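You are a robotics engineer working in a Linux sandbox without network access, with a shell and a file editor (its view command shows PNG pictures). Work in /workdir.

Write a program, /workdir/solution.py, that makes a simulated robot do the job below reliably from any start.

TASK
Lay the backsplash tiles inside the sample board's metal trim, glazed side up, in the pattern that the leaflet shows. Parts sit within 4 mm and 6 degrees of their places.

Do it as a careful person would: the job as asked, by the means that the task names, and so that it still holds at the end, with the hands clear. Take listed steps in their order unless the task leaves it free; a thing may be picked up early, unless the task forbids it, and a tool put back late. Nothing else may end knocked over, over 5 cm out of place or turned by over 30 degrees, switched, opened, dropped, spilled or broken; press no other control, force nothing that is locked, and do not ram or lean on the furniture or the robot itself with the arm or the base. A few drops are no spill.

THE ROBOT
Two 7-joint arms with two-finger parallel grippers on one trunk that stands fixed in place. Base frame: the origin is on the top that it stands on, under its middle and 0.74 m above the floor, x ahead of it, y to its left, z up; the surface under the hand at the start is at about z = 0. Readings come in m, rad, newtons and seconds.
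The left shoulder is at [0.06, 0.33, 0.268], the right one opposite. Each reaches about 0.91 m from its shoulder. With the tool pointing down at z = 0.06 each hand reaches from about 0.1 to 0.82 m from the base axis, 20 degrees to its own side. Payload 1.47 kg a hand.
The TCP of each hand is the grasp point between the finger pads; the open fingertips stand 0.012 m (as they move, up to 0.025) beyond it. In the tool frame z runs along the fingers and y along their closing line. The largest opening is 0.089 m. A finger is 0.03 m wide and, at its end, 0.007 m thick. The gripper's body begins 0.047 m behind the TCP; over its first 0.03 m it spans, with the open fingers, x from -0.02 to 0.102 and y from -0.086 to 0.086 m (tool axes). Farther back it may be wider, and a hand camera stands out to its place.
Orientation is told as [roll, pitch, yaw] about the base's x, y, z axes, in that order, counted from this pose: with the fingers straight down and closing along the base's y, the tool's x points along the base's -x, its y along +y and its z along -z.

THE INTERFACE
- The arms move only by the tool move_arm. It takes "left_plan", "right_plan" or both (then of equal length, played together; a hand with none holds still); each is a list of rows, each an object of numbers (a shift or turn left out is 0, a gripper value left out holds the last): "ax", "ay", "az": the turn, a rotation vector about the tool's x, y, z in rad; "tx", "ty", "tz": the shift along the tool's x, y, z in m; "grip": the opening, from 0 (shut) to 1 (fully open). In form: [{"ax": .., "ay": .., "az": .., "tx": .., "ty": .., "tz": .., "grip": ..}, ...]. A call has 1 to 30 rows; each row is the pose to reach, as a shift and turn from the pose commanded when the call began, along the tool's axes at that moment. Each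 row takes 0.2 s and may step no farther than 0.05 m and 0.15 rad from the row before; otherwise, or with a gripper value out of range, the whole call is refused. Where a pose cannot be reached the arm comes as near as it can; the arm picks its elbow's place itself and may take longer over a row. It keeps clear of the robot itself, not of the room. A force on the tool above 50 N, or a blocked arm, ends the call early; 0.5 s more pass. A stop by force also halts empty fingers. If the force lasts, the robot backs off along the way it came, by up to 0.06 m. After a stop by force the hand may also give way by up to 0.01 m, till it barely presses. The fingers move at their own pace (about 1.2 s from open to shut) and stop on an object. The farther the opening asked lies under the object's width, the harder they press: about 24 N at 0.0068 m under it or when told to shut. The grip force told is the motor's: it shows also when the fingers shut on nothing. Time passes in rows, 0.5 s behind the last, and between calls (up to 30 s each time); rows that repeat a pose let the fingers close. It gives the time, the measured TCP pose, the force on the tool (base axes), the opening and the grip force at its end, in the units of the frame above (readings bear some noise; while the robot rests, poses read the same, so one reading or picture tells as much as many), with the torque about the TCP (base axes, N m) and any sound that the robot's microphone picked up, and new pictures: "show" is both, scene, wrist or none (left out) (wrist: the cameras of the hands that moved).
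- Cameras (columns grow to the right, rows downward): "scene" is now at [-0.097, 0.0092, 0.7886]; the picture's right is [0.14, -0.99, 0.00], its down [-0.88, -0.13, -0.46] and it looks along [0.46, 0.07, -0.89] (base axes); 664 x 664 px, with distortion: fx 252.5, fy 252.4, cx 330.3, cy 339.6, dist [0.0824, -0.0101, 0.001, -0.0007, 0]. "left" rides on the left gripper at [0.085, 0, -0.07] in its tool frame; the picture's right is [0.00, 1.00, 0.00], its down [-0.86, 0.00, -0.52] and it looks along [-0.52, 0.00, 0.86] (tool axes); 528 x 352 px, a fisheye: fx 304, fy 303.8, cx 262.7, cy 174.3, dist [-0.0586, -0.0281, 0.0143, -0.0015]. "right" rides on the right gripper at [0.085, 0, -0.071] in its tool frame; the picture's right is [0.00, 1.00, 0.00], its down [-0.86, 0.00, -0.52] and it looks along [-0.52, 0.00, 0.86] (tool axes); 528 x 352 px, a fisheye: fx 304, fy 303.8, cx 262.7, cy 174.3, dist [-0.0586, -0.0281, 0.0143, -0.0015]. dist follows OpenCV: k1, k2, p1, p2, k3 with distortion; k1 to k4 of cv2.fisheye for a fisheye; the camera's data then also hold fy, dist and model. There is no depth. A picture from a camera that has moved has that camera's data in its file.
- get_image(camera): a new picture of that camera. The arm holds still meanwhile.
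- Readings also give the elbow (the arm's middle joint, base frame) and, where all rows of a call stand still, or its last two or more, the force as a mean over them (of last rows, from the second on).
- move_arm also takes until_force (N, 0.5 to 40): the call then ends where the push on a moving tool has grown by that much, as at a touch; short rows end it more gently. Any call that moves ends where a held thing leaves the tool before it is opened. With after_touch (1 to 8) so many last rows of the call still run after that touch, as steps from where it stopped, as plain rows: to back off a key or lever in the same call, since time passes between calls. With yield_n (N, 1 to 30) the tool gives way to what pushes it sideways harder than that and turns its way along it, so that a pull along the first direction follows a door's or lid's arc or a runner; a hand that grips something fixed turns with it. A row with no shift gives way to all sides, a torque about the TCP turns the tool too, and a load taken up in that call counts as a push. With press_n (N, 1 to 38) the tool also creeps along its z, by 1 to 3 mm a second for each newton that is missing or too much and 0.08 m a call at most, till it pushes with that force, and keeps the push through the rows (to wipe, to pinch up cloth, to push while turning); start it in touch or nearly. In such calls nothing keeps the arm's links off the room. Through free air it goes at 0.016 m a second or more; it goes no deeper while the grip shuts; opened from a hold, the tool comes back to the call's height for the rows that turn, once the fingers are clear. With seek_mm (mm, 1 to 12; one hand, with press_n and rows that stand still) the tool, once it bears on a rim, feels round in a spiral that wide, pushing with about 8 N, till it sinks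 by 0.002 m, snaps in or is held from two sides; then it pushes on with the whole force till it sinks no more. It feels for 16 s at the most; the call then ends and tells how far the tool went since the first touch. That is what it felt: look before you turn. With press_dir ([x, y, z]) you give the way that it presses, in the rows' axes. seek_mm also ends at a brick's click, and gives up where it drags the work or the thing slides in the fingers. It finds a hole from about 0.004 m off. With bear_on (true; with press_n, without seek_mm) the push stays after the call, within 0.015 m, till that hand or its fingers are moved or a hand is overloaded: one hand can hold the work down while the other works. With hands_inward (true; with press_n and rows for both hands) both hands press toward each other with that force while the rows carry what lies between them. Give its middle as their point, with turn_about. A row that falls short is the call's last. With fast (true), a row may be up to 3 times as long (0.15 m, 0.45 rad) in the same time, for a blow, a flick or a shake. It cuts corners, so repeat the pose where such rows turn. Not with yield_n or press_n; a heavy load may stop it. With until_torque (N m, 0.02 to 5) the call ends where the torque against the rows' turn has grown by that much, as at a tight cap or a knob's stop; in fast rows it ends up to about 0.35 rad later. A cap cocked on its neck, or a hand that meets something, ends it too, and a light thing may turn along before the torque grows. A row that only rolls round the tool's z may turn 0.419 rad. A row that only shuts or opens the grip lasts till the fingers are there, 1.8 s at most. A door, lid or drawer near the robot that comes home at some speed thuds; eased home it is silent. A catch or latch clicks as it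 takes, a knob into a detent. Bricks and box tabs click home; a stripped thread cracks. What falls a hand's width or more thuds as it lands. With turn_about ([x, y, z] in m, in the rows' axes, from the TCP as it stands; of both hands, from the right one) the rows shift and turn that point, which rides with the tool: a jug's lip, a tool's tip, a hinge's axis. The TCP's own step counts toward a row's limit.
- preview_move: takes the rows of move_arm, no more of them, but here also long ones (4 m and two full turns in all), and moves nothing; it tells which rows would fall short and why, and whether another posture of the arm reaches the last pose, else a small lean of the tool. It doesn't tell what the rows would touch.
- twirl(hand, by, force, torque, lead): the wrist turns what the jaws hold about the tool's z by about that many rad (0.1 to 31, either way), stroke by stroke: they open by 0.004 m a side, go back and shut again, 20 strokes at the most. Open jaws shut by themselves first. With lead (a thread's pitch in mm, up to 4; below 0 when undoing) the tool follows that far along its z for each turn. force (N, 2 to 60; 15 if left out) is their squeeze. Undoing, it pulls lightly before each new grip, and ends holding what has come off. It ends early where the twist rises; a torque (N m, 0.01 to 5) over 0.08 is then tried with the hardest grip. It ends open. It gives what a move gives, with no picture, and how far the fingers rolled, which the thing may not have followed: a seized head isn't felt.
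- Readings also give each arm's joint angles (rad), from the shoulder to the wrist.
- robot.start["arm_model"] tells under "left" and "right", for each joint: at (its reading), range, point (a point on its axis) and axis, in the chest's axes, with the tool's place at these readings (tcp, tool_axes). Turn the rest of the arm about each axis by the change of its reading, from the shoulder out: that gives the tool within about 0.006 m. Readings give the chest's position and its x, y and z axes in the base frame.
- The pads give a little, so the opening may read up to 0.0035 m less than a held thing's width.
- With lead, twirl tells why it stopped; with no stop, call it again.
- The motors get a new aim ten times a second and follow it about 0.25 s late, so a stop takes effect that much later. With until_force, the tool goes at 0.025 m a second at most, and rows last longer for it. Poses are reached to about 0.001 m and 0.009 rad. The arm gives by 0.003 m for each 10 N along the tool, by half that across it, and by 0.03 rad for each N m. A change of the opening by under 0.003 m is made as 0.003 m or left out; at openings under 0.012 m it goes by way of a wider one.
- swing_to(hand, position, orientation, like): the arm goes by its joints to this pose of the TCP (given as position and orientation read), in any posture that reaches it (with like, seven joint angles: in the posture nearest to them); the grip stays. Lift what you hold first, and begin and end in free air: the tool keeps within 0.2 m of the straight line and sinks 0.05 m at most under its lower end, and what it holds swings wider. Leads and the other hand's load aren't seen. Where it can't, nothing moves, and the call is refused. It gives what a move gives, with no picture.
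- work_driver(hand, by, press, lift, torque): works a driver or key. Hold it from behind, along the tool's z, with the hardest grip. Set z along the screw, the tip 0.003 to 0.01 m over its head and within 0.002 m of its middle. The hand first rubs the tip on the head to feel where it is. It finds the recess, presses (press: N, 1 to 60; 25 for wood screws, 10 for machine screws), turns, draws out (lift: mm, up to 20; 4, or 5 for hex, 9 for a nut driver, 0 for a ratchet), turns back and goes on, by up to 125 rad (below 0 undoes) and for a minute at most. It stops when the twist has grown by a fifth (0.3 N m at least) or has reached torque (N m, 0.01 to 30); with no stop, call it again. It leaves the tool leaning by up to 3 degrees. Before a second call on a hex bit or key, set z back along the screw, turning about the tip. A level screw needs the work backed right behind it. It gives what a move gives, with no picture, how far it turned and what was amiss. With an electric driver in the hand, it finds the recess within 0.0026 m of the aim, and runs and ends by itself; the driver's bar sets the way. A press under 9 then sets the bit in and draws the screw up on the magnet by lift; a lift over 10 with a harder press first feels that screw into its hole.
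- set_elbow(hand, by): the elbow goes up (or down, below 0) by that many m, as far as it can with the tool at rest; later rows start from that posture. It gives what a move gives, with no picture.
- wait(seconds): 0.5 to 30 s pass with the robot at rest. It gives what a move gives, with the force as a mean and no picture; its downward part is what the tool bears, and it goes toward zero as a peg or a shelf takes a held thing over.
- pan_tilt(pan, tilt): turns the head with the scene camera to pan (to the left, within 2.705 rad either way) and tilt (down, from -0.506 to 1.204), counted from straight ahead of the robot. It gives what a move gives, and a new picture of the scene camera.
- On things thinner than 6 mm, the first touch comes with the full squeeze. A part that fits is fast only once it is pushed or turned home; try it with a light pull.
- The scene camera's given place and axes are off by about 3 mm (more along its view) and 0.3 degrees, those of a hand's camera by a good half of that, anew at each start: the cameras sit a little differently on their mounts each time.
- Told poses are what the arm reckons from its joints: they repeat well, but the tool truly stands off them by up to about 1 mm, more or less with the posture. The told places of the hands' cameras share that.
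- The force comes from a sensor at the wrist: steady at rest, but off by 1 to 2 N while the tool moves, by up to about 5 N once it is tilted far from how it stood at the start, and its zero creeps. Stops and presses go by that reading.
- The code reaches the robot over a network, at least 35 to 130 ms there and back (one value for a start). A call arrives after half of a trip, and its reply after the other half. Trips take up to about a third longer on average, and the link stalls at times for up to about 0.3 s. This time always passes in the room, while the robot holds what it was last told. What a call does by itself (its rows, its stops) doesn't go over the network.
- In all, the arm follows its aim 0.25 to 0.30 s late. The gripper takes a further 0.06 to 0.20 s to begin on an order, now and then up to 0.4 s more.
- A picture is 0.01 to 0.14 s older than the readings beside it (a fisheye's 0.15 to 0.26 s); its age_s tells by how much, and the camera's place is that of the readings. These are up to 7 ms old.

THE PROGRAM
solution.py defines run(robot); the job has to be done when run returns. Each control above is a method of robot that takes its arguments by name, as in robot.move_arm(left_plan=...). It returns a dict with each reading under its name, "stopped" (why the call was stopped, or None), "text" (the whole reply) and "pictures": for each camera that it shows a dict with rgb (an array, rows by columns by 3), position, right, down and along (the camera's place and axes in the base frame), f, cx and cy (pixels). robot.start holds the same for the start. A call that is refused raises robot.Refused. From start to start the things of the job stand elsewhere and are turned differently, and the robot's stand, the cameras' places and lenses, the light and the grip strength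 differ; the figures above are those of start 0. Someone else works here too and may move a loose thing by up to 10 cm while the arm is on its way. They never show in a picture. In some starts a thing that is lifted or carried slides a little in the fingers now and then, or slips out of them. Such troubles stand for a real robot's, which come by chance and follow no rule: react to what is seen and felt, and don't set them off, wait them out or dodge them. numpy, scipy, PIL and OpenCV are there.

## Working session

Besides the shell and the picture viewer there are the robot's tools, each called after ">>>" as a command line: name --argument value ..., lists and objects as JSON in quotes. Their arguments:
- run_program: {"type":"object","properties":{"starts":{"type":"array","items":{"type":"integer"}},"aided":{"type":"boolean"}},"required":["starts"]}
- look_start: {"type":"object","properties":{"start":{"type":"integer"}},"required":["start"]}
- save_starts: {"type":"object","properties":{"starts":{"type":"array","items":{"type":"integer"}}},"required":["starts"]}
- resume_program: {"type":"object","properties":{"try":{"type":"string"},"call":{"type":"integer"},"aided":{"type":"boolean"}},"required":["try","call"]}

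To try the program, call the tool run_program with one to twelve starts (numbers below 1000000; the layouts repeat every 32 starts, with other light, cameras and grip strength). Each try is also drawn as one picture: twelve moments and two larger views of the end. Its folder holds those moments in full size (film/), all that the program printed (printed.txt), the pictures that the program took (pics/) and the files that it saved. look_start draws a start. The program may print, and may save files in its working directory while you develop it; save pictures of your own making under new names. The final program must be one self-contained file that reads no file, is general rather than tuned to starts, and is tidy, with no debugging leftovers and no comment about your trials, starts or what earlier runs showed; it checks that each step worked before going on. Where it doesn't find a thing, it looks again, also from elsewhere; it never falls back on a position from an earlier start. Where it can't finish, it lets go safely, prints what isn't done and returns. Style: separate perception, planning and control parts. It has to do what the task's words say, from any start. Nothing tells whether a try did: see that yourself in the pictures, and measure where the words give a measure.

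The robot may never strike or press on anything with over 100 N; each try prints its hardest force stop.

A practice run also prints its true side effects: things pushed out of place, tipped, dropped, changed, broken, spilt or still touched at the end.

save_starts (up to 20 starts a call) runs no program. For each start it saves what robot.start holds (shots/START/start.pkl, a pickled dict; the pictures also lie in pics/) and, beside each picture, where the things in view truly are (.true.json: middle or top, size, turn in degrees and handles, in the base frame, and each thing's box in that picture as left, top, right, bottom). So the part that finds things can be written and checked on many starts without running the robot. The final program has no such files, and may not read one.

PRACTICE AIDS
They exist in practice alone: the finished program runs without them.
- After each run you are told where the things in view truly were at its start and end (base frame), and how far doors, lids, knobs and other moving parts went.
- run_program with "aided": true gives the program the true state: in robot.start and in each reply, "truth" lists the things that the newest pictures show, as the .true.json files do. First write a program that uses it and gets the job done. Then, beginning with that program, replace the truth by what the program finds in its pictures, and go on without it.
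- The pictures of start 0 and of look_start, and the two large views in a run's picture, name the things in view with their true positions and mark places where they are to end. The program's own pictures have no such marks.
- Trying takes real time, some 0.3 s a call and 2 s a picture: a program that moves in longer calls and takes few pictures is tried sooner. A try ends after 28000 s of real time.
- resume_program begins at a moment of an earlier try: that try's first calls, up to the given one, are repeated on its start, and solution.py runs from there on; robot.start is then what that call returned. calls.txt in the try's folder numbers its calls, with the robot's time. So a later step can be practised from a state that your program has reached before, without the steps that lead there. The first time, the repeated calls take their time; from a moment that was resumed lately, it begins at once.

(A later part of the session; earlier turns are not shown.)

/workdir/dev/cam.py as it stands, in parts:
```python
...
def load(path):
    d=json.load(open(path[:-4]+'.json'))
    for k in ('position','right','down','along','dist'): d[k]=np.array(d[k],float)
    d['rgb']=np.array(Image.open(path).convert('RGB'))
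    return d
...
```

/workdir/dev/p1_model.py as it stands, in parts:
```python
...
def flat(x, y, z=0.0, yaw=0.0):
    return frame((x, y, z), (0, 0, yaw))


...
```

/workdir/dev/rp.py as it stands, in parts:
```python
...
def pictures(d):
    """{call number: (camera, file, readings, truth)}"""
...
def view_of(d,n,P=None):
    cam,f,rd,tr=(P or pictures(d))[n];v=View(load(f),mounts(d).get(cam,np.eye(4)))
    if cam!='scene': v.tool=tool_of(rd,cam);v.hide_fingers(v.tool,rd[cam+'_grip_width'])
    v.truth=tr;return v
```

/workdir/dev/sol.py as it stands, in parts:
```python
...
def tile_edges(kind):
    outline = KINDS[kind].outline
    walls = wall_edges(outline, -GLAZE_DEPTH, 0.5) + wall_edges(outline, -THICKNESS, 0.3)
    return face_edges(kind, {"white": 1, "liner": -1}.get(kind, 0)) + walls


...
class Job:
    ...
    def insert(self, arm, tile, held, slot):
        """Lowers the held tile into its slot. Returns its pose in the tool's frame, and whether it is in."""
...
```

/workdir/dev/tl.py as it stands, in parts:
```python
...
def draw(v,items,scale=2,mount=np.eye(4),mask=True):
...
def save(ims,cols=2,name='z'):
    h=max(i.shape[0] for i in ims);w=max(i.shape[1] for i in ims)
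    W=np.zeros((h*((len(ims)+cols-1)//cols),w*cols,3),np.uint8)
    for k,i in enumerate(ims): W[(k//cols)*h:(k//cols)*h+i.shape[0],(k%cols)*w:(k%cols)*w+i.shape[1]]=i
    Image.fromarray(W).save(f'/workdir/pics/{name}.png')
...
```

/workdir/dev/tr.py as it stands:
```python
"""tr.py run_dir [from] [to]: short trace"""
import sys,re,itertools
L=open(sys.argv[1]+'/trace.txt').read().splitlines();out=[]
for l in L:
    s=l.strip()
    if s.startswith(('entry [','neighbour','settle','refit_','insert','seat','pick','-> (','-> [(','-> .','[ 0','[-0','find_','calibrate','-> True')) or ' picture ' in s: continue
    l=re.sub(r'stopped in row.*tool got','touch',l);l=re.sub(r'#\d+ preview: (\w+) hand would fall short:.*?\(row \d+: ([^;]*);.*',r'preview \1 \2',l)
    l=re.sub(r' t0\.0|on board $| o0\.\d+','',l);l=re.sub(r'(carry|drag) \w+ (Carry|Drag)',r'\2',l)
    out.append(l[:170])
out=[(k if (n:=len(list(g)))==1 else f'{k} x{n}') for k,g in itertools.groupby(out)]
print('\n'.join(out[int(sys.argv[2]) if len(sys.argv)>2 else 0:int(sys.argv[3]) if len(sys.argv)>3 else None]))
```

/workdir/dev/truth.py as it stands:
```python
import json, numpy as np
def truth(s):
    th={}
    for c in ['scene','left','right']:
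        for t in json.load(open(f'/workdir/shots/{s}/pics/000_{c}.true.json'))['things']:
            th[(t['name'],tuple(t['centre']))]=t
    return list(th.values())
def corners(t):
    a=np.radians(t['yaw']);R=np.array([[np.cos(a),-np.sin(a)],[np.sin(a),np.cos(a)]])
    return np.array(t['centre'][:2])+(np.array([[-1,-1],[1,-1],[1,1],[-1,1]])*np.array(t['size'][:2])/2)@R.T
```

```bash
cd /workdir; ls runs/013_start0; mkdir -p keep/r13; for s in 0 1 3 6 11 13; do cp -r runs/013_start$s keep/r13/$s; done; du -sh keep runs; df -h . | tail -1; python3 dev/tr.py keep/r13/1 | cut -c1-150 | head -70
```

```text
calls.txt
film
film.png
log.json
pics
printed.txt
solution.py
start.pkl
trace.txt
344M	keep
428M	runs
/dev/vda        252G  2.5G   79G   4% /
#2 swing_to left [0.911, -0.599, -0.323, 2.218, -0.18, 1.497, -2.487] -> [-0.583, -0.614, -0.017, 2.295, -0.005, 1.457, 0.01] 3.6s time_s: 4.6 left_po
#4 swing_to right [1.066, -0.579, -0.429, 2.232, -0.23, 1.449, -2.412] -> [-0.579, -0.609, -0.017, 2.292, -0.007, 1.459, 0.01] 3.5s time_s: 9.1 left_p
 #9 set_elbow left [-0.775, -0.473, 1.613, 2.037, 0.525, 1.147, 1.21] -> [-0.909, -0.183, 1.852, 2.059, 0.204, 1.045, 1.443] 1.2s time_s: 15.1 left_po
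#16 set_elbow left [-2.653, 0.895, 2.457, 2.255, -0.51, 1.649, 0.585] -> [-2.998, 0.73, 2.63, 2.279, -0.326, 1.532, 0.367] 1.2s time_s: 29.6 left_posi
#17 swing_to left [-2.998, 0.73, 2.63, 2.279, -0.326, 1.532, 0.367] -> [-0.579, -0.613, -0.014, 2.295, -0.01, 1.459, 0.009] 4.3s time_s: 33.9 left_pos
#25 set_elbow right [-0.152, -0.654, -0.314, 2.29, -0.192, 1.484, 0.215] -> [-0.407, -0.62, -0.136, 2.293, -0.084, 1.464, 0.094] 1.1s time_s: 51.2 lef
choose_tiles  -> [white(437.3 -291.9 12.0 | 90.78)q0.98, white(170.7 -321.9 12.0 | 176.02)q0.98, flower(609.1 247.4 12.0 | 82.46)q0.96, yellow(459.4 -
fill 0
 Carry right green(304.5 -365.9 12.0 | 89.77)q0.86 hold(0.0 -16.0 18.6 | -90.00) c0.00 to(289.0 53.3 32.0 | -88.06) slot 0
   update green (304.5 -365.9 12.0 | 89.77) -> green(304.8 -366.8 12.0 | 88.91)q0.69 
   update white (437.3 -291.9 12.0 | 90.78) -> white(435.8 -292.2 12.0 | 90.56)q0.00 
   #52 stop: touch [0.2695, 0.0521, 0.0563] F [0.0, -0.1, 0.7] T [-0.03, 0.02, 0.01] w 0.0 []
   laid 0 0.1,-0.8,0.0 -> -1.5,-2.6,0.4
fill 1
 Carry left yellow(447.6 238.5 12.0 | 170.28)q0.92 hold(0.0 -16.0 18.6 | -90.00) c0.00 to(339.9 56.4 32.0 | 92.00) slot 1
   update yellow (447.6 238.5 12.0 | 170.28) -> yellow(447.4 240.6 12.0 | 169.74)q0.88 
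   #78 stop: touch [0.3534, 0.0562, 0.0565] F [-0.3, 0.5, 0.0] T [-0.07, -0.04, 0.0] w 0.0 []
   laid 1 -0.5,0.8,0.1 -> -0.5,0.1,0.4
fill 2
 Carry left liner(422.8 393.2 12.0 | 71.44)q0.92 hold(0.0 0.0 20.7 | -90.00) c0.00 to(314.6 15.6 32.0 | 91.83) slot 2
   update liner (422.8 393.2 12.0 | 71.44) -> liner(422.4 392.9 12.0 | 71.18)q0.74 
   #98 stop: touch [0.312, 0.0175, 0.0565] F [-0.1, 0.3, 0.3] T [-0.06, -0.02, 0.0] w 0.0 []
   laid 2 -1.2,1.2,0.2 -> 0.1,1.2,0.5
fill 3
 Carry left white(263.7 206.8 12.0 | 166.83)q0.94 hold(0.0 0.0 18.6 | -90.00) c0.00 to(340.5 -20.5 32.0 | 91.83) slot 3
   #103 set_elbow left [-0.093, -0.675, 0.827, 3.002, 0.712, 0.773, 1.393] -> [0.258, -0.546, 0.379, 3.032, 0.319, 0.648, 1.663] 1.2s time_s: 152.8 le
   update white (263.7 206.8 12.0 | 166.83) -> white(261.9 204.6 12.0 | 166.16)q0.84 
   #120 stop: touch [0.3415, -0.0198, 0.0564] F [-0.1, 0.6, 0.9] T [-0.05, 0.03, 0.01] w 0.0 []
   laid 3 -0.8,0.8,-0.1 -> -1.2,1.0,-0.4
fill 4
 Carry left white(586.7 170.7 12.0 | 77.14)q0.94 hold(0.0 0.0 18.6 | -90.00) c0.00 to(267.0 -48.1 32.0 | 1.81) slot 4
   update white (586.7 170.7 12.0 | 77.14) -> white(585.6 168.8 12.0 | 76.69)q0.82 
   update flower (609.1 247.4 12.0 | 82.46) -> flower(609.6 252.0 12.0 | 82.40)q0.84 
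   #144 stop: touch [0.2657, -0.0473, 0.0564] F [0.1, 0.4, 0.1] T [-0.06, 0.02, 0.01] w 0.0 []
   laid 4 -1.0,-0.9,0.0 -> -1.4,-0.6,0.0
fill 5
 Carry left flower(609.6 252.0 12.0 | 82.40)q0.96 hold(0.0 0.0 18.6 | -90.00) c0.00 to(318.5 -72.1 32.0 | 1.91) slot 5
   update flower (609.6 252.0 12.0 | 82.40) -> flower(608.6 251.7 12.0 | 82.62)q0.90 
   #169 stop: touch [0.3171, -0.0709, 0.0565] F [0.0, 0.1, 0.0] T [-0.03, 0.0, 0.01] w 0.0 []
   laid 5 -1.1,-0.6,0.0 -> -0.3,-1.1,0.3
fill 6
 Carry right white(437.3 -291.9 12.0 | 90.78)q0.98 hold(0.0 0.0 18.6 | -90.00) c0.00 to(369.1 -95.7 32.0 | -178.20) slot 6
   update white (437.3 -291.9 12.0 | 90.78) -> white(436.0 -291.9 12.0 | 91.04)q0.94 
   #194 stop: touch [0.3703, -0.0932, 0.0565] F [-0.1, 0.0, 0.1] T [-0.03, -0.01, 0.01] w 0.0 []
   laid 6 -1.3,1.0,-0.1 -> -1.0,0.5,0.2
fill 7
 preview right the arm would meet the robot's body x30
 choose_tiles  -> [white(170.7 -322.2 12.0 | 176.16)q0.98, yellow(459.5 -403.3 12.0 | -81.40)q0.94, liner(414.4 -472.7 12.0 | 94.71)q0.92, green(581.7
 preview right the arm would meet the robot's body x30
 choose_tiles  -> [white(170.7 -322.0 12.0 | 176.19)q0.98, yellow(459.5 -403.3 12.0 | -81.36)q0.94, liner(414.4 -472.7 12.0 | 94.72)q0.92, green(581.6
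 preview right the arm would meet the robot's body x30
 choose_tiles  -> [white(170.8 -322.0 12.0 | 176.13)q0.98, yellow(459.5 -403.3 12.0 | -81.42)q0.93, liner(414.4 -472.7 12.0 | 94.77)q0.92, green(581.7
 preview right the arm would meet the robot's body x30
 choose_tiles  -> [white(170.7 -322.0 12.0 | 176.18)q0.97, yellow(459.5 -403.4 12.0 | -81.37)q0.94, liner(414.3 -472.7 12.0 | 94.71)q0.91, green(581.5
 preview right the arm would meet the robot's body x30
 choose_tiles  -> [white(170.7 -322.0 12.0 | 176.17)q0.98, yellow(459.5 -403.3 12.0 | -81.37)q0.94, liner(414.5 -472.7 12.0 | 94.72)q0.92, green(581.5
 preview right the arm would meet the robot's body x30
 choose_tiles  -> [white(170.7 -322.1 12.0 | 176.23)q0.98, yellow(459.5 -403.4 12.0 | -81.37)q0.94, liner(414.4 -472.7 12.0 | 94.74)q0.91, green(581.7
 preview right the arm would meet the robot's body x30
 choose_tiles  -> [white(170.7 -322.0 12.0 | 176.14)q0.98, yellow(459.5 -403.4 12.0 | -81.40)q0.94, liner(414.3 -472.7 12.0 | 94.73)q0.92, green(581.6
 preview right the arm would meet the robot's body x30
 choose_tiles  -> [white(170.7 -322.0 12.0 | 176.14)q0.98, yellow(459.5 -403.4 12.0 | -81.36)q0.94, liner(414.4 -472.6 12.0 | 94.70)q0.91, green(581.7
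 preview right the arm would meet the robot's body x30
 choose_tiles  -> [white(170.7 -322.0 12.0 | 176.18)q0.98, yellow(459.5 -403.4 12.0 | -81.44)q0.94, liner(414.3 -472.7 12.0 | 94.75)q0.91, green(581.6
 preview right the arm would meet the robot's body x30
 choose_tiles  -> [white(170.7 -322.0 12.0 | 176.14)q0.98, yellow(459.5 -403.4 12.0 | -81.34)q0.94, liner(414.4 -472.7 12.0 | 94.78)q0.91, green(581.6
```

```bash
cd /workdir; grep -A32 "^fill 7" keep/r13/1/trace.txt | cut -c1-260 | awk 'NR%3==2'; python3 - <<'EOF'
import json
L=json.load(open('keep/r13/1/log.json'))
for c in L[196:200]: print(c['name'],[{k:round(v,3) for k,v in r.items()} for r in list(c['args'].values())[0]] if c['name']=='preview_move' else '')
EOF
python3 dev/tr.py keep/r13/11 | cut -c1-170 | grep -A22 "^fill 7"
```

```text
 #197 preview: right hand would fall short: row 2, 3, 4 (row 2: the arm would meet the robot's body; short by 0.003 m and 0.0 rad; another posture of the arm reaches the last pose)
 #200 preview: right hand would fall short: row 5, 6 (row 5: the arm would meet the robot's body; short by 0.055 m and 0.0 rad; another posture of the arm reaches the last pose)
 #203 preview: right hand would fall short: row 3, 4 (row 3: the arm would meet the robot's body; short by 0.043 m and 0.0 rad; another posture of the arm reaches the last pose)
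 #206 preview: right hand would fall short: row 5, 6 (row 5: the arm would meet the robot's body; short by 0.043 m and 0.0 rad; another posture of the arm reaches the last pose)
 #209 preview: right hand would fall short: row 2, 3, 4 (row 2: the arm would meet the robot's body; short by 0.003 m and 0.0 rad; another posture of the arm reaches the last pose)
 #212 preview: right hand would fall short: row 4, 5, 6 (row 4: the arm would meet the robot's body; short by 0.004 m and 0.017 rad; another posture of the arm reaches the last pose)
 #215 preview: right hand would fall short: row 3, 4 (row 3: the arm would meet the robot's body; short by 0.043 m and 0.0 rad; another posture of the arm reaches the last pose)
 #218 preview: right hand would fall short: row 5, 6 (row 5: the arm would meet the robot's body; short by 0.044 m and 0.0 rad; another posture of the arm reaches the last pose)
 #221 preview: right hand would fall short: row 3, 4 (row 3: the arm would meet the robot's body; short by 0.041 m and 0.0 rad; another posture of the arm reaches the last pose)
 #224 preview: right hand would fall short: row 6, 7 (row 6: the arm would meet the robot's body; short by 0.041 m and 0.0 rad; another posture of the arm reaches the last pose)
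 #228 picture scene t 279.8
preview_move [{'tx': -0.158, 'ty': -0.064, 'tz': 0.018, 'ax': 0.359, 'ay': 0.007, 'az': -0.084}, {'tx': -0.222, 'ty': -0.194, 'tz': 0.025, 'ax': 0.5, 'ay': -0.007, 'az': -0.025}, {'tx': -0.222, 'ty': -0.194, 'tz': 0.089, 'ax': 0.5, 'ay': -0.007, 'az': -0.025}, {'tx': -0.226, 'ty': -0.094, 'tz': 0.088, 'ax': 0.1, 'ay': -0.001, 'az': -0.025}]
preview_move [{'tx': -0.068, 'ty': -0.027, 'tz': 0.008, 'ax': 0.143, 'ay': -0.07, 'az': 0.901}, {'tx': -0.133, 'ty': -0.054, 'tz': 0.015, 'ax': 0.209, 'ay': -0.279, 'az': 1.797}, {'tx': -0.194, 'ty': -0.079, 'tz': 0.022, 'ax': 0.111, 'ay': -0.603, 'az': 2.665}, {'tx': -0.222, 'ty': -0.194, 'tz': 0.025, 'ax': -0.01, 'ay': -0.771, 'az': 3.019}, {'tx': -0.222, 'ty': -0.194, 'tz': 0.089, 'ax': -0.01, 'ay': -0.771, 'az': 3.019}, {'tx': -0.226, 'ty': -0.094, 'tz': 0.088, 'ax': -0.002, 'ay': -0.156, 'az': 3.111}]
preview_move [{'tx': -0.158, 'ty': -0.064, 'tz': 0.018, 'ax': 0.359, 'ay': 0.007, 'az': -0.084}, {'tx': -0.222, 'ty': -0.194, 'tz': 0.025, 'ax': 0.5, 'ay': -0.007, 'az': -0.025}, {'tx': -0.222, 'ty': -0.194, 'tz': 0.089, 'ax': 0.5, 'ay': -0.007, 'az': -0.025}, {'tx': -0.227, 'ty': -0.079, 'tz': 0.088, 'ax': 0.1, 'ay': -0.001, 'az': -0.025}]
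preview_move [{'tx': -0.068, 'ty': -0.027, 'tz': 0.008, 'ax': 0.143, 'ay': -0.07, 'az': 0.901}, {'tx': -0.133, 'ty': -0.054, 'tz': 0.015, 'ax': 0.209, 'ay': -0.279, 'az': 1.797}, {'tx': -0.194, 'ty': -0.079, 'tz': 0.022, 'ax': 0.111, 'ay': -0.603, 'az': 2.665}, {'tx': -0.222, 'ty': -0.194, 'tz': 0.025, 'ax': -0.01, 'ay': -0.771, 'az': 3.019}, {'tx': -0.222, 'ty': -0.194, 'tz': 0.089, 'ax': -0.01, 'ay': -0.771, 'az': 3.019}, {'tx': -0.227, 'ty': -0.079, 'tz': 0.088, 'ax': -0.002, 'ay': -0.156, 'az': 3.111}]
fill 7
 Drag right white(42.8 -212.7 12.0 | 9.00)q0.94 touch(45.3 -205.9 36.3 | -20.19 t32.6) by [0.0185 0.0932]
  peek [ 0.0428 -0.2127  0.012 ] 0.14 right
  lose white(42.8 -212.7 12.0 | 9.00)q0.94 [ 0.0428 -0.2127  0.012 ]
   search white [ 0.0428 -0.2127  0.012 ]
    peek [ 0.0428 -0.2127  0.012 ] 0.2
     preview left the arm would meet the other arm x3
     preview left the arm would meet the robot's body
     preview left the arm would meet the other arm
     preview left the arm would meet the robot's body
     preview left the arm would meet the other arm x3
     preview left the arm would meet the robot's body
     preview left the arm would meet the other arm
     #221 set_elbow left [-0.058, -0.6, 1.361, 1.932, 0.595, 1.388, 2.239] -> [0.363, -0.126, 1.185, 1.97, 0.124, 1.223, 2.602] 1.4s time_s: 288.6 left_position: [0.0457,
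    choose_tiles  -> [white(44.4 -213.7 12.0 | 9.44)q0.93]
 #224 set_elbow left [0.291, -0.785, -0.59, 2.269, -0.4, 1.571, 0.449] -> [-0.113, -0.653, -0.342, 2.285, -0.202, 1.489, 0.225] 1.3s time_s: 295.0 left_position: [0.3086,
 Drag right white(44.4 -213.7 12.0 | 9.44)q0.93 touch(49.9 -195.4 36.9 | 4.37 t27.8) by [0.0364 0.0878]
  peek [ 0.0444 -0.2137  0.012 ] 0.14 right
  lose white(44.4 -213.7 12.0 | 9.44)q0.93 [ 0.0444 -0.2137  0.012 ]
   search white [ 0.0444 -0.2137  0.012 ]
    peek [ 0.0444 -0.2137  0.012 ] 0.2
     #226 set_elbow left [-0.113, -0.653, -0.342, 2.285, -0.202, 1.489, 0.225] -> [-0.307, -0.621, -0.209, 2.29, -0.119, 1.47, 0.133] 1.2s time_s: 296.2 left_position: [0
     preview left the arm would meet the other arm x3
```

```bash
cd /workdir; grep -A75 "^fill 10" keep/r13/6/trace.txt | cut -c1-190 | sed -n 22,75p
```

```text
  set_down left green(164.1 525.3 12.0 | -130.35 t0.0)q0.86 (15.7 -0.0 18.0 | 90.00 t0.0) (300.0 360.0 12.0 | -84.42 t0.0)
   #370 set_elbow left [-0.469, -0.667, 0.471, 3.054, 0.419, 0.745, -0.302] -> [-0.365, -0.646, 0.333, 3.063, 0.295, 0.719, -0.218] 1.1s time_s: 520.6 left_position: [0.2843, 0.3588, 0.0765]
   #374 picture left t 525.6
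   update green (299.5 359.9 12.0 | -84.58 t0.0) -> green(300.7 360.1 12.0 | -83.90 t0.0)q0.74 on board 
 #376 preview: right hand would fall short: row 5, 6, 7 (row 5: the arm is stretched; short by 0.012 m and 0.0 rad; another posture of the arm reaches the last pose)
 #377 preview: right hand would fall short: row 5, 6, 7 (row 5: the arm is stretched; short by 0.012 m and 0.035 rad; another posture of the arm reaches the last pose)
 #378 preview: right hand would fall short: row 5, 6, 7 (row 5: the arm is stretched; short by 0.009 m and 0.0 rad; another posture of the arm reaches the last pose)
 #379 preview: right hand would fall short: row 5, 6, 7 (row 5: the arm is stretched; short by 0.008 m and 0.017 rad; another posture of the arm reaches the last pose)
 #380 preview: right hand would fall short: row 5 (row 5: the arm is stretched; short by 0.005 m and 0.017 rad; another posture of the arm reaches the last pose)
 #381 preview: right hand would fall short: row 5 (row 5: the arm is stretched; short by 0.005 m and 0.0 rad; another posture of the arm reaches the last pose)
 carry left Carry left green(300.7 360.1 12.0 | -83.90 t0.0)q0.86 hold(0.0 -7.0 18.6 | 90.00 t0.0) o0.063 c0.14 to(330.0 360.0 12.0 | -83.90 t0.0) slot None
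  pick left green(300.7 360.1 12.0 | -83.90 t0.0)q0.86 [(0.0 -7.0 18.6 | 90.00 t0.0), 0.063, 0.135]
   #384 picture left t 532.8
   update green (300.7 360.1 12.0 | -83.90 t0.0) -> green(300.5 359.5 12.0 | -84.81 t0.0)q0.63 on board 
   settle 0 [-0.   0.4  0.5][-0.3 -0.1 -0.1] -> [-0.   0.4  0.5][-0.3 -0.1 -0.1]
  -> (6.7 -0.0 18.4 | 90.00 t0.0)
  set_down left green(300.5 359.5 12.0 | -84.81 t0.0)q0.86 (6.7 -0.0 18.4 | 90.00 t0.0) (330.0 360.0 12.0 | -83.90 t0.0)
   #393 picture left t 546.7
   update green (329.9 359.4 12.0 | -83.61 t0.0) -> green(330.4 360.4 12.0 | -83.00 t0.0)q0.75 on board 
 #395 preview: right hand would fall short: row 5, 6, 7 (row 5: the arm is stretched; short by 0.023 m and 0.017 rad; another posture of the arm reaches the last pose)
 #396 preview: right hand would fall short: row 5, 6, 7 (row 5: the arm is stretched; short by 0.024 m and 0.07 rad; another posture of the arm reaches the last pose)
 #397 preview: right hand would fall short: row 5, 6, 7 (row 5: the arm is stretched; short by 0.021 m and 0.052 rad; another posture of the arm reaches the last pose)
 #398 preview: right hand would fall short: row 5, 6, 7 (row 5: the arm is stretched; short by 0.016 m and 0.035 rad; another posture of the arm reaches the last pose)
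 #399 preview: right hand would fall short: row 5, 6, 7 (row 5: the arm is stretched; short by 0.021 m and 0.017 rad; another posture of the arm reaches the last pose)
 #400 preview: right hand would fall short: row 5, 6, 7 (row 5: the arm is stretched; short by 0.016 m and 0.017 rad; another posture of the arm reaches the last pose)
 carry left Carry left green(330.4 360.4 12.0 | -83.00 t0.0)q0.86 hold(0.0 -1.0 18.6 | 90.00 t0.0) o0.063 c0.22 to(300.0 360.0 12.0 | -83.00 t0.0) slot None
  pick left green(330.4 360.4 12.0 | -83.00 t0.0)q0.86 [(0.0 -1.0 18.6 | 90.00 t0.0), 0.063, 0.22499999999999998]
   #403 picture left t 553.6
   update green (330.4 360.4 12.0 | -83.00 t0.0) -> green(330.2 359.8 12.0 | -83.79 t0.0)q0.74 on board 
   settle 0 [0.  0.2 0.3][-0.1  0.2  0.3] -> [0.  0.2 0.3][-0.1  0.2  0.3]
  -> (1.0 -0.0 18.4 | 90.00 t0.0)
  set_down left green(330.2 359.8 12.0 | -83.79 t0.0)q0.86 (1.0 -0.0 18.4 | 90.00 t0.0) (300.0 360.0 12.0 | -83.00 t0.0)
   #412 picture left t 567.4
   update green (300.6 359.8 12.0 | -82.69 t0.0) -> green(301.2 360.9 12.0 | -81.55 t0.0)q0.75 on board 
 #414 preview: right hand would fall short: row 5, 6, 7 (row 5: the arm is stretched; short by 0.013 m and 0.035 rad; another posture of the arm reaches the last pose)
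 #415 preview: right hand would fall short: row 5, 6, 7 (row 5: the arm is stretched; short by 0.01 m and 0.017 rad; another posture of the arm reaches the last pose)
 #416 preview: right hand would fall short: row 5 (row 5: the arm is stretched; short by 0.005 m and 0.017 rad; another posture of the arm reaches the last pose)
 #417 preview: right hand would fall short: row 5, 6, 7 (row 5: the arm is stretched; short by 0.013 m and 0.0 rad; another posture of the arm reaches the last pose)
 #418 preview: right hand would fall short: row 5, 6, 7 (row 5: the arm is stretched; short by 0.01 m and 0.0 rad; another posture of the arm reaches the last pose)
 #419 preview: right hand would fall short: row 5 (row 5: the arm is stretched; short by 0.005 m and 0.0 rad; another posture of the arm reaches the last pose)
 carry left Carry left green(301.2 360.9 12.0 | -81.55 t0.0)q0.86 hold(0.0 -26.0 18.6 | 90.00 t0.0) o0.063 c0.15 to(330.0 360.0 12.0 | -81.55 t0.0) slot None
  pick left green(301.2 360.9 12.0 | -81.55 t0.0)q0.86 [(0.0 -26.0 18.6 | 90.00 t0.0), 0.063, 0.14999999999999997]
   #422 picture left t 574.6
   update green (301.2 360.9 12.0 | -81.55 t0.0) -> green(300.3 360.1 12.0 | -82.64 t0.0)q0.59 on board 
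   settle 0 [0.1 0.2 0.2][-0.2  0.3 -0.1] -> [0.1 0.2 0.2][-0.2  0.3 -0.1]
  -> (25.2 -0.0 18.4 | 90.00 t0.0)
  set_down left green(300.3 360.1 12.0 | -82.64 t0.0)q0.86 (25.2 -0.0 18.4 | 90.00 t0.0) (330.0 360.0 12.0 | -81.55 t0.0)
   #428 stop: stopped in row 10 (left hand): the force on the tool changed by as much as was asked; the commanded pose now lies on the row's line, as far along as the tool got [0.3046, 0.355
   #431 picture left t 588.7
   update green (329.6 359.6 12.0 | -81.49 t0.0) -> green(329.7 360.2 12.0 | -81.39 t0.0)q0.66 on board 
 #433 preview: right hand would fall short: row 5, 6, 7 (row 5: the arm is stretched; short by 0.023 m and 0.07 rad; another posture of the arm reaches the last pose)
 #434 preview: right hand would fall short: row 5, 6, 7 (row 5: the arm is stretched; short by 0.02 m and 0.052 rad; another posture of the arm reaches the last pose)
 #435 preview: right hand would fall short: row 5, 6, 7 (row 5: the arm is stretched; short by 0.016 m and 0.052 rad; another posture of the arm reaches the last pose)
 #436 preview: right hand would fall short: row 5, 6, 7 (row 5: the arm is stretched; short by 0.023 m and 0.017 rad; another posture of the arm reaches the last pose)
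```

```bash
cd /workdir; python3 dev/tr.py keep/r13/13 | cut -c1-140 | grep -v "set_elbow\|choose_tiles\|search \|stop: touch" | head -120
```

```text
#2 swing_to left [0.925, -0.531, -0.318, 2.183, -0.161, 1.468, -2.478] -> [-0.578, -0.611, -0.017, 2.293, -0.009, 1.457, 0.014] 3.5s time_s:
#4 swing_to right [1.035, -0.51, -0.393, 2.173, -0.19, 1.449, -2.429] -> [-0.578, -0.607, -0.017, 2.292, -0.01, 1.463, 0.01] 3.6s time_s: 9.
#17 swing_to left [-3.049, 0.724, 2.669, 2.285, -0.307, 1.525, 0.342] -> [-0.579, -0.609, -0.014, 2.292, -0.009, 1.461, 0.01] 4.3s time_s: 3
fill 0
 Carry left green(290.8 321.8 12.0 | 77.75)q0.92 hold(0.0 -16.0 18.6 | -90.00) c0.00 to(249.5 -82.3 32.0 | -2.13) slot 0
   update green (290.8 321.8 12.0 | 77.75) -> green(288.6 323.8 12.0 | 77.21)q0.73 
   update flower (312.0 237.1 12.0 | 80.72) -> flower(311.0 236.4 12.0 | 80.43)q0.82 
   laid 0 -0.1,-0.0,-0.0 -> 0.3,-1.0,-0.2
fill 1
 Carry left yellow(527.8 270.1 12.0 | -75.13)q0.92 hold(0.0 -16.0 18.6 | 90.00) c0.00 to(249.4 -30.8 32.0 | 177.58) slot 1
   update yellow (527.8 270.1 12.0 | -75.13) -> yellow(525.9 270.1 12.0 | -74.65)q0.42 
   lose yellow(527.8 270.1 12.0 | -75.13)q0.92 [0.5278 0.2701 0.012 ]
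     peek [0.5278 0.2701 0.012 ] 0.2
 Carry left yellow(526.8 270.6 12.0 | -74.98)q0.59 hold(0.0 -16.0 18.6 | 90.00) c0.00 to(249.4 -30.8 32.0 | 177.58) slot 1
   update yellow (526.8 270.6 12.0 | -74.98) -> yellow(525.2 270.3 12.0 | -74.85)q0.37 
   lose yellow(526.8 270.6 12.0 | -74.98)q0.59 [0.5268 0.2706 0.012 ]
     peek [0.5268 0.2706 0.012 ] 0.2
 Carry left yellow(526.8 270.4 12.0 | -75.23)q0.64 hold(0.0 -16.0 18.6 | 90.00) c0.00 to(249.4 -30.8 32.0 | 177.58) slot 1
   update yellow (526.8 270.4 12.0 | -75.23) -> yellow(525.9 269.9 12.0 | -74.62)q0.42 
   lose yellow(526.8 270.4 12.0 | -75.23)q0.64 [0.5268 0.2704 0.012 ]
     peek [0.5268 0.2704 0.012 ] 0.2
 Carry left yellow(526.6 270.2 12.0 | -74.90)q0.67 hold(0.0 -16.0 18.6 | 90.00) c0.00 to(249.4 -30.8 32.0 | 177.58) slot 1
   update yellow (526.6 270.2 12.0 | -74.90) -> yellow(526.0 270.1 12.0 | -74.59)q0.36 
   lose yellow(526.6 270.2 12.0 | -74.90)q0.67 [0.5266 0.2702 0.012 ]
     peek [0.5266 0.2702 0.012 ] 0.2
 Carry left yellow(526.1 270.5 12.0 | -74.79)q0.46 hold(0.0 -16.0 18.6 | 90.00) c0.00 to(249.4 -30.8 32.0 | 177.58) slot 1
   update yellow (526.1 270.5 12.0 | -74.79) -> yellow(525.5 270.6 12.0 | -74.54)q0.27 
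   lose yellow(526.1 270.5 12.0 | -74.79)q0.46 [0.5261 0.2705 0.012 ]
     peek [0.5261 0.2705 0.012 ] 0.2
 Carry left yellow(526.1 270.5 12.0 | -74.91)q0.51 hold(0.0 -16.0 18.6 | 90.00) c0.00 to(249.4 -30.8 32.0 | 177.58) slot 1
   update yellow (526.1 270.5 12.0 | -74.91) -> yellow(526.3 270.3 12.0 | -74.74)q0.58 
   update white (540.7 187.3 12.0 | 94.74) -> white(539.4 187.4 12.0 | 94.83)q0.74 
   laid 1 -0.5,0.0,0.1 -> 0.3,-0.2,0.7
fill 2
 Carry left liner(487.8 457.0 12.0 | 33.70)q0.95 hold(0.0 0.0 20.7 | -90.00) c0.00 to(285.6 -58.3 32.0 | -2.41) slot 2
   update liner (487.8 457.0 12.0 | 33.70) -> liner(485.2 461.3 12.0 | 32.83)q0.33 
   lose liner(487.8 457.0 12.0 | 33.70)q0.95 [0.4878 0.457  0.012 ]
     peek [0.4878 0.457  0.012 ] 0.2
 Carry left liner(485.2 457.7 12.0 | 32.55)q0.76 hold(0.0 0.0 20.7 | -90.00) c0.00 to(285.6 -58.3 32.0 | -2.41) slot 2
   update liner (485.2 457.7 12.0 | 32.55) -> liner(486.4 459.4 12.0 | 32.95)q0.76 
   laid 2 -0.6,-0.5,0.3 -> 1.0,-0.5,0.2
fill 3
 Carry left white(337.9 161.4 12.0 | 88.02)q0.96 hold(0.0 0.0 18.6 | -90.00) c0.01 to(324.3 -34.0 32.0 | -2.30) slot 3
   update white (337.9 161.4 12.0 | 88.02) -> white(336.5 160.8 12.0 | 87.97)q0.80 
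   update flower (311.0 236.4 12.0 | 80.43) -> flower(312.3 234.8 12.0 | 80.52)q0.00 
   laid 3 -1.9,1.2,-0.1 -> -2.1,0.7,-0.1
fill 4
 Carry right white(269.1 -258.4 12.0 | 50.85)q0.98 hold(0.0 0.0 18.6 | -90.00) c0.00 to(346.2 -110.6 32.0 | 87.69) slot 4
   update white (269.1 -258.4 12.0 | 50.85) -> white(268.5 -258.4 12.0 | 50.90)q0.88 
  #178 stop: stopped in row 10 (right hand): the held thing left the tool; the commanded pose is now the measured one [0.3459, -0.1104, 0.07
  lose white(268.5 -258.4 12.0 | 50.90)q0.98 [ 0.3453 -0.1103  0.0588]
    peek [ 0.3453 -0.1103  0.0588] 0.2
 Drag right white(347.2 -103.5 37.8 | 89.62 t15.9)q0.80 touch(347.2 -103.5 62.2 | 128.23) by [-0.0022 -0.0078]
  #186 stop: None [0.3452, -0.1121, 0.0642] F [1.2, -0.5, 2.5] T [0.02, 0.06, -0.01] w 0.0 []
  #187 stop: None [0.3466, -0.1153, 0.0562] F [1.8, 2.8, 6.0] T [0.04, 0.0, 0.0] w 0.0 []
  peek [ 0.3461 -0.115   0.0378] 0.14 right
  laid 4 0.1,-4.4,1.9 -> 3.0,-0.9,0.0
fill 5
 Carry right flower(311.0 236.4 12.0 | 80.43)q0.96 hold(0.0 0.0 18.6 | -0.00) c0.00 to(375.0 -61.5 32.0 | 87.87) slot 5
   update flower (311.0 236.4 12.0 | 80.43) -> flower(312.7 236.5 12.0 | 80.81)q0.85 
   laid 5 -1.3,-0.9,-0.1 -> -1.1,-1.4,0.2
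fill 6
 Carry right white(507.7 -317.3 12.0 | 7.16)q0.95 hold(0.0 0.0 18.6 | -90.00) c0.00 to(402.2 -13.0 32.0 | 87.85) slot 6
   update white (507.7 -317.3 12.0 | 7.16) -> white(506.9 -316.0 12.0 | 6.71)q0.90 
   update white (506.9 -316.0 12.0 | 6.71) -> white(513.8 -316.5 12.0 | -1.19)q0.00 
   lose white(506.9 -316.0 12.0 | 6.71)q0.95 [ 0.5069 -0.316   0.012 ]
     peek [ 0.5069 -0.316   0.012 ] 0.2
 Carry right white(539.6 -364.4 12.0 | 178.61)q0.93 hold(0.0 0.0 18.6 | 90.00) c0.00 to(402.2 -13.0 32.0 | -92.15) slot 6
   update white (539.6 -364.4 12.0 | 178.61) -> white(539.5 -363.4 12.0 | 178.57)q0.89 
  #237 stop: stopped in row 17 (right hand): the held thing left the tool; the commanded pose is now the measured one [0.4028, -0.0134, 0.07
  lose white(539.5 -363.4 12.0 | 178.57)q0.93 [ 0.4021 -0.0135  0.0585]
    peek [ 0.4021 -0.0135  0.0585] 0.2
 Carry right white(429.9 -49.2 39.6 | 66.62 t8.1)q0.78 hold(0.0 12.0 18.6 | -90.00) c0.18 to(402.2 -13.0 32.0 | 87.85) slot 6
   update white (429.9 -49.2 39.6 | 66.62 t8.1) -> white(429.3 -49.5 39.8 | 66.54 t8.1)q0.76 on board (53.5 14.5 39.8 | 68.69 t8.1)
   laid 6 -1.8,1.0,-0.1 -> -1.1,0.9,-0.2
fill 7
 Carry left white(539.4 187.4 12.0 | 94.83)q0.95 hold(0.0 12.0 18.6 | -90.00) c0.18 to(424.2 -88.4 32.0 | -2.26) slot 7
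   update white (539.4 187.4 12.0 | 94.83) -> white(538.6 188.0 12.0 | 94.94)q0.70 
   laid 7 -0.8,-0.1,0.4 -> -1.1,-0.3,0.6
fill 8
 Carry right liner(440.0 -462.1 12.0 | 63.82)q0.94 hold(0.0 0.0 20.7 | -90.00) c0.00 to(461.3 -64.9 32.0 | 177.72) slot 8
   update liner (440.0 -462.1 12.0 | 63.82) -> liner(437.9 -461.2 12.0 | 64.13)q0.87 
  set_aside right liner(437.9 -461.2 12.0 | 64.13)q0.94 (-1.9 0.7 17.6 | -90.23 t2.6) (437.9 -461.2 12.0 | 64.13)
   set_down right liner(437.9 -461.2 12.0 | 64.13)q0.94 (-1.9 0.7 17.6 | -90.23 t2.6) (437.9 -461.2 12.0 | 64.13)
    update liner (438.7 -460.6 12.0 | 64.24) -> liner(440.7 -460.4 12.0 | 64.06)q0.80 
  check_board 
   peek [ 0.3057 -0.059   0.    ] 0.17
   laid 0 -0.3,-1.1,0.0 -> -0.7,-0.8,0.1
   laid 1 0.3,-0.8,0.3 -> -1.1,-1.5,0.2
   laid 2 0.5,-0.5,0.2 -> 0.5,-0.5,0.2
   laid 3 -2.9,0.8,0.2 -> -2.1,0.5,0.3
   laid 4 1.3,-0.8,0.2 -> -0.6,-1.0,-0.0
   laid 5 -1.0,-0.9,-0.0 -> -0.9,-2.0,0.1
   peek [ 0.445  -0.0639  0.    ] 0.17
   laid 6 -1.0,0.5,-0.1 -> -1.5,0.7,-0.1
   laid 7 -1.0,-0.2,0.5 -> -1.3,-0.5,0.9
 Carry right liner(440.7 -460.4 12.0 | 64.06)q0.94 hold(0.0 15.0 20.7 | -90.00) c0.22 to(462.7 -64.8 32.0 | 177.86) slot 8
   update liner (440.7 -460.4 12.0 | 64.06) -> liner(441.0 -460.0 12.0 | 64.14)q0.72 
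   laid 8 -2.0,0.2,-0.2 -> -1.3,0.2,-0.2
fill 9
 Carry right yellow(383.7 -306.7 12.0 | 7.19)q0.94 hold(0.0 -16.0 18.6 | 90.00) c0.00 to(499.7 -92.3 32.0 | -2.16) slot 9
   update yellow (383.7 -306.7 12.0 | 7.19) -> yellow(383.1 -307.1 12.0 | 7.00)q0.87 
   laid 9 -0.2,-0.6,0.1 -> 0.3,-1.2,-0.0
fill 10
 preview left the arm is stretched x4
 preview left the arm would meet the other arm
 preview left the arm is stretched x7
 Drag right green(223.0 -405.3 12.0 | 88.17)q0.83 touch(236.9 -401.0 37.3 | 68.10 t11.5) by [0.0343 0.0068]
  peek [ 0.223  -0.4053  0.012 ] 0.14 right
  update green (223.0 -405.3 12.0 | 88.17) -> green(222.0 -405.4 12.0 | 88.09)q0.78 
  #381 stop: None [0.2687, -0.3939, 0.0364] F [-0.6, -1.4, 3.3] T [0.04, 0.12, -0.01] w 0.0 []
  peek [ 0.2567 -0.399   0.012 ] 0.14 right
  update green (256.7 -399.0 12.0 | 88.09) -> green(256.7 -398.7 12.0 | 88.30)q0.67 
 Carry right green(256.7 -398.7 12.0 | 88.30)q0.83 hold(0.0 -16.0 18.6 | -90.00) c0.00 to(501.1 -40.8 32.0 | 177.80) slot 10
   update green (256.7 -398.7 12.0 | 88.30) -> green(256.7 -398.9 12.0 | 87.89)q0.78 
  #393 stop: stopped in row 14 (right hand): the held thing left the tool; the commanded pose is now the measured one [0.4227, -0.1522, 0.07
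  lose green(256.7 -398.9 12.0 | 87.89)q0.83 [ 0.4164 -0.167   0.0586]
    peek [ 0.4164 -0.167   0.0586] 0.2
 Carry right green(401.4 -210.5 20.9 | 150.40 t18.2)q0.76 hold(0.0 -26.0 18.6 | -90.00) c0.15 to(501.1 -40.8 32.0 | 177.80) slot 10
   update green (401.4 -210.5 20.9 | 150.40 t18.2) -> green(401.0 -211.3 19.7 | 150.32 t17.4)q0.71 
```

```bash
cd /workdir; python3 - <<'EOF'
import json,numpy as np
L=json.load(open('keep/r13/13/log.json'))
for n in (178,237,393):
  for i in range(n-4,n+1):
    c=L[i-1];r=c['reply'];a=c['args']
    print(i,c['name'],len(a.get('right_plan',[])),r.get('time_s'),r.get('right_position'),r.get('right_grip_width'),r.get('right_grasp_force'),r.get('right_wrist_force'),r.get('right_wrist_torque'),[l for l in r['text'].splitlines() if 'sound' in l or 'hear' in l])
  print()
for s in (0,1,3,6,11,13):
    L=json.load(open(f'keep/r13/{s}/log.json'));o=[]
    for c in L:
        r=c.get('reply',{})
        for h in('left','right'):
            if c['name']=='move_arm' and c['args'].get(h+'_plan')==[{'grip':0.0}] and r[h+'_grip_width']>0.01:o.append((h[0],r[h+'_grip_width'],r[h+'_grasp_force']))
    print(s,o[:5],sum('left the tool' in (c.get('reply',{}).get('stopped') or '') for c in L))
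print({l for s in (0,1,3,6,11,13) for c in json.load(open(f'keep/r13/{s}/log.json')) for l in c.get('reply',{}).get('text','').splitlines() if not l.startswith(('left','right','time','chest','head','stopped')) and len(l)<90})
EOF
grep -n "refit_held" keep/r13/13/trace.txt | cut -c1-160 | head -30
```

```text
174 get_image 0 None None None None None None []
175 move_arm 9 218.8 [0.2693, -0.2583, 0.0307] 0.0629 0.0 [0.2, 0.0, 0.1] [0.02, 0.03, 0.02] []
176 move_arm 1 220.7 [0.2692, -0.2585, 0.0307] 0.0488 28.0 [-0.8, -0.6, 4.7] [-0.04, 0.22, 0.02] []
177 move_arm 4 222.1 [0.2694, -0.2578, 0.0447] 0.0488 27.1 [0.3, 0.0, -1.2] [0.0, 0.05, 0.0] []
178 move_arm 10 224.8 [0.3459, -0.1104, 0.0775] 0.0348 0.7 [0.2, -0.1, -0.2] [0.01, 0.04, -0.01] []

233 move_arm 8 313.8 [0.54, -0.3626, 0.0309] 0.0629 0.1 [0.2, -0.4, -0.3] [0.06, 0.03, 0.01] []
234 move_arm 1 314.6 [0.5398, -0.3639, 0.0309] 0.0629 0.1 [0.3, -0.1, 0.1] [0.02, 0.05, 0.0] []
235 move_arm 1 316.5 [0.5393, -0.364, 0.0311] 0.0488 27.6 [0.3, -0.2, 0.0] [-0.01, 0.04, 0.0] []
236 move_arm 4 317.9 [0.5393, -0.3637, 0.045] 0.0488 27.6 [0.2, -0.6, -1.5] [0.08, 0.04, 0.0] []
237 move_arm 17 321.6 [0.4028, -0.0134, 0.0776] 0.0363 1.5 [-0.5, 0.7, 0.1] [-0.1, -0.05, 0.0] []

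389 move_arm 8 500.5 [0.2737, -0.3998, 0.0306] 0.0629 0.1 [0.9, 0.0, 0.0] [0.01, 0.14, 0.0] []
390 move_arm 1 501.2 [0.273, -0.4001, 0.0309] 0.0629 0.0 [0.7, 0.0, -0.2] [0.0, 0.11, 0.01] []
391 move_arm 1 502.9 [0.2727, -0.3999, 0.0306] 0.0488 27.4 [0.4, 0.0, 0.1] [0.02, 0.07, 0.01] []
392 move_arm 4 504.3 [0.2727, -0.3997, 0.0445] 0.0488 27.3 [0.5, -0.2, -1.3] [0.03, 0.07, -0.01] []
393 move_arm 20 507.6 [0.4227, -0.1522, 0.0772] 0.0155 1.2 [0.0, 0.0, -0.6] [0.0, 0.02, 0.0] []

0 [('r', 0.0488, 23.5), ('r', 0.0488, 23.1), ('r', 0.024, 23.6), ('r', 0.0488, 23.8), ('l', 0.0488, 23.5)] 0
1 [('r', 0.0489, 23.6), ('l', 0.0492, 23.2), ('l', 0.024, 23.9), ('l', 0.0489, 23.6), ('l', 0.0489, 23.2)] 0
3 [('l', 0.0487, 27.4), ('l', 0.0487, 27.4), ('l', 0.0241, 28.0), ('l', 0.0487, 27.6), ('r', 0.0487, 27.5)] 0
6 [('r', 0.0489, 27.0), ('l', 0.0489, 27.8), ('l', 0.024, 27.6), ('r', 0.024, 28.5), ('r', 0.0489, 27.5)] 0
11 [('l', 0.0488, 27.4), ('l', 0.0491, 27.5), ('r', 0.0241, 28.1), ('r', 0.0491, 27.6), ('l', 0.0488, 27.2)] 0
13 [('l', 0.0492, 28.0), ('l', 0.0488, 27.6), ('l', 0.0241, 28.0), ('l', 0.0488, 26.9), ('r', 0.0488, 28.0)] 3
{'taken', 'the right tool went since the first touch: [0.0017, -0.0035, 0.0]', 'every row is in reach'}
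45:   refit_held . green (250.0 -82.7 56.6 | -1.71 t0.3) -> (250.3 -81.8 55.5 | -1.64 t0.3)
52:   refit_held . green (250.2 -79.6 36.7 | -2.22 t0.3) -> (250.0 -79.9 36.7 | -2.29 t0.3)
124:   refit_held . yellow (249.4 -31.8 61.6 | 177.38 t0.2) -> (249.4 -31.3 60.1 | 177.39 t0.1)
131:   refit_held . yellow (250.1 -31.7 37.0 | 177.61 t0.1) -> (250.6 -32.0 37.0 | 177.75 t0.1)
159:   refit_held . liner (287.3 -60.1 58.4 | -2.17 t0.1) -> (287.2 -60.0 58.4 | -2.13 t0.1)
166:   refit_held . liner (288.0 -58.0 38.4 | -2.13 t0.2) -> (287.9 -57.7 40.0 | -2.27 t2.2)
185:   refit_held . white (324.5 -34.0 59.9 | -2.22 t0.3) -> (324.8 -33.2 59.9 | -2.19 t0.3)
192:   refit_held . white (327.1 -36.0 37.6 | -2.25 t0.1) -> (327.1 -36.0 37.6 | -2.30 t0.1)
239:   refit_held . flower (375.8 -61.9 58.8 | 88.10 t0.2) -> (377.2 -61.6 58.8 | 88.30 t0.2)
246:   refit_held . flower (375.4 -59.2 38.4 | 87.84 t0.3) -> (375.2 -59.5 38.4 | 87.91 t0.3)
293:   refit_held . white (402.4 -12.7 58.7 | 88.02 t0.1) -> (402.3 -12.9 58.7 | 88.02 t0.1)
300:   refit_held . white (401.8 -12.7 37.5 | 87.91 t0.1) -> (401.7 -12.5 37.5 | 87.99 t0.1)
320:   refit_held . white (424.2 -88.2 59.6 | -2.11 t0.4) -> (424.5 -89.2 59.6 | -2.19 t0.4)
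327:   refit_held . white (426.5 -89.0 37.7 | -2.76 t0.4) -> (426.5 -88.7 37.0 | -2.72 t0.7)
346:   refit_held . liner (462.2 -64.6 59.4 | 177.53 t0.3) -> (463.4 -61.1 57.7 | 177.91 t3.1)
352:   refit_held . liner (465.3 -64.7 55.9 | 177.81 t0.2) -> (464.8 -70.8 59.9 | 177.65 t6.1)
386:   refit_held . liner (461.4 -64.1 59.5 | 177.98 t0.1) -> (462.5 -64.5 59.5 | 178.01 t0.1)
393:   refit_held . liner (464.3 -64.5 36.9 | 177.90 t0.2) -> (464.2 -64.0 38.6 | 177.83 t0.5)
412:   refit_held . yellow (499.0 -91.7 58.5 | -1.67 t0.3) -> (499.5 -91.7 58.5 | -1.10 t0.3)
419:   refit_held . yellow (498.9 -90.4 37.6 | -2.24 t0.1) -> (498.8 -90.2 37.6 | -2.48 t0.1)
474:   refit_held . green (500.6 -39.4 59.5 | 178.10 t0.2) -> (500.8 -42.3 59.5 | 177.76 t0.2)
480:   refit_held . green (501.9 -41.6 52.2 | 178.16 t0.3) -> (501.9 -41.4 52.2 | 178.08 t0.3)
487:   refit_held . green (500.3 -42.5 37.1 | 177.91 t0.2) -> (500.3 -41.2 38.0 | 178.09 t1.1)
```

```bash
cd /workdir; sed -n '340,356p' keep/r13/13/trace.txt | cut -c1-150; grep -n -B1 "update yellow.*q0.[234]\|update liner.*q0.3" keep/r13/13/trace.txt | grep picture | head -8; cat dev/tl.py
```

```text
   #294 picture right t 392.0
   update liner (440.0 -462.1 12.0 | 63.82 t0.0) -> liner(437.9 -461.2 12.0 | 64.13 t0.0)q0.87 on board 
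   settle 0 [-0.3 -0.1  0.3][ 0.   0.  -0.2] -> [-0.3 -0.1  0.3][ 0.   0.  -0.2]
  -> (0.4 0.0 20.3 | -90.00 t0.0)
  insert right liner(437.9 -461.2 12.0 | 64.13 t0.0)q0.94 (0.4 0.0 20.3 | -90.00 t0.0) 8
   #299 picture right t 401.3
   refit_held . liner (462.2 -64.6 59.4 | 177.53 t0.3) -> (463.4 -61.1 57.7 | 177.91 t3.1)
   refit_board  -> (375.5 -60.9 0.0 | -2.21 t0.0)
   entry [1.8 0. ] after []
   settle 5 [-0.6  0.4  0.2][ 0.2 -0.4  0. ] -> [-0.3 -0.1  0.4][ 0.2  0.1 -0. ]
   #306 stop: stopped in row 4 (right hand): the force on the tool changed by as much as was asked; the commanded pose now lies on the row's line, as 
   #308 picture right t 409.1
   refit_held . liner (465.3 -64.7 55.9 | 177.81 t0.2) -> (464.8 -70.8 59.9 | 177.65 t6.1)
   refit_board  -> (375.6 -61.6 0.0 | -2.12 t0.0)
   entry [2.1 1.5] after [array([ 2. , -0.3, 11.7])]
  -> [(-1.9 0.7 17.6 | -90.23 t2.6), False]
  set_aside right liner(437.9 -461.2 12.0 | 64.13 t0.0)q0.94 (-1.9 0.7 17.6 | -90.23 t2.6) (437.9 -461.2 12.0 | 64.13 t0.0)
62-   #56 picture left t 86.7
73-   #62 picture left t 90.9
84-   #68 picture left t 95.0
95-   #74 picture left t 99.2
106-   #80 picture left t 103.5
142-   #112 picture left t 140.1
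from sol import *
import sol, glob, pickle, json
from cam import load
from truth import truth
from PIL import Image
np.set_printoptions(precision=2,suppress=True,linewidth=160)
CAM_IN_TOOL=frame((0.085,0,-0.0705),np.array([[0,1,0],[-0.856,0,-0.517],[-0.517,0,0.856]]).T)
def wview(f,opening=0.0887,mount=np.eye(4)):
    v=View(load(f) if isinstance(f,str) else f,mount); v.tool=v.told@inverse(CAM_IN_TOOL); v.hide_fingers(v.tool,opening); return v
def draw(v,items,scale=2,mount=np.eye(4),mask=True):
    im=cv2.resize(v.rgb.astype(np.uint8),None,fx=scale,fy=scale,interpolation=cv2.INTER_CUBIC)
    if mask:
        cs,_=cv2.findContours(cv2.resize(v.hidden,None,fx=scale,fy=scale,interpolation=cv2.INTER_NEAREST),cv2.RETR_LIST,cv2.CHAIN_APPROX_NONE); cv2.drawContours(im,cs,-1,(0,90,255),1)
    for edges,pose in items:
        s=EdgeSamples(v,v.pose@mount,v.hidden,list(enumerate(edges)),pose,2)
        sc,_=s.match(np.zeros(len(s.points)),1.0)
        for p,q in zip(s.pixels,sc):
            x,y=np.round((p+0.5)*scale-0.5).astype(int); cv2.circle(im,(int(x),int(y)),1,(0,255,0) if q>0.4 else (255,0,0),-1)
    return im
def save(ims,cols=2,name='z'):
    h=max(i.shape[0] for i in ims);w=max(i.shape[1] for i in ims)
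    W=np.zeros((h*((len(ims)+cols-1)//cols),w*cols,3),np.uint8)
    for k,i in enumerate(ims): W[(k//cols)*h:(k//cols)*h+i.shape[0],(k%cols)*w:(k%cols)*w+i.shape[1]]=i
    Image.fromarray(W).save(f'/workdir/pics/{name}.png')
def desc(p): return '(%.1f %.1f %.1f | %.2f tilt %.2f)'%(*(p[:3,3]*1000),np.degrees(yaw_of(p)),np.degrees(tilt_of(p)))
def mdesc(m): return str(m[:3,3]*1000)+str(np.degrees(Rotation.from_matrix(m[:3,:3]).as_rotvec()))
def edge_res(views,edges,fit):
    R={}
    for v in views:
        s=EdgeSamples(v,v.pose@fit.mount,v.hidden,list(enumerate(edges)),fit.pose,4)
        if not len(s.points): continue
        sc,mi=s.match(np.zeros(len(s.points)),1.5)
        inw=np.array([edges[e].inward for e in s.edge])
        g=((v.project(apply(fit.pose,s.points+1e-3*inw),v.pose@fit.mount)-s.pixels)*s.normal).sum(1)
        for e in set(s.edge):
            k=(s.edge==e)&(sc>0.3)
            if k.sum()>3: R.setdefault(int(e),[]).append(round(float(np.median(mi[k]/g[k])),2))
    return dict(sorted(R.items()))
```

```bash
cd /workdir/dev; cat > /tmp/a.py <<'EOF'
import sys;sys.path.insert(0,'/workdir/dev')
from rp import *
d='/workdir/keep/r13/13';P=pictures(d)
def pose(x,y,z,a): return flat(x/1e3,y/1e3,z/1e3,np.radians(a))
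ims=[]
for n,k,p in ((80,'yellow',pose(525.5,270.6,12,-74.54)),(112,'liner',pose(485.2,461.3,12,32.83)),(299,'liner',pose(462.2,-64.6,59.4,177.53)),(308,'liner',pose(465.3,-64.7,55.9,177.81))):
    v=view_of(d,n,P);ims.append(draw(v,[(tile_edges(k),p)],2)[100:700,200:860])
save(ims,2)
EOF
python3 /tmp/a.py
```

```text
(no output)
```

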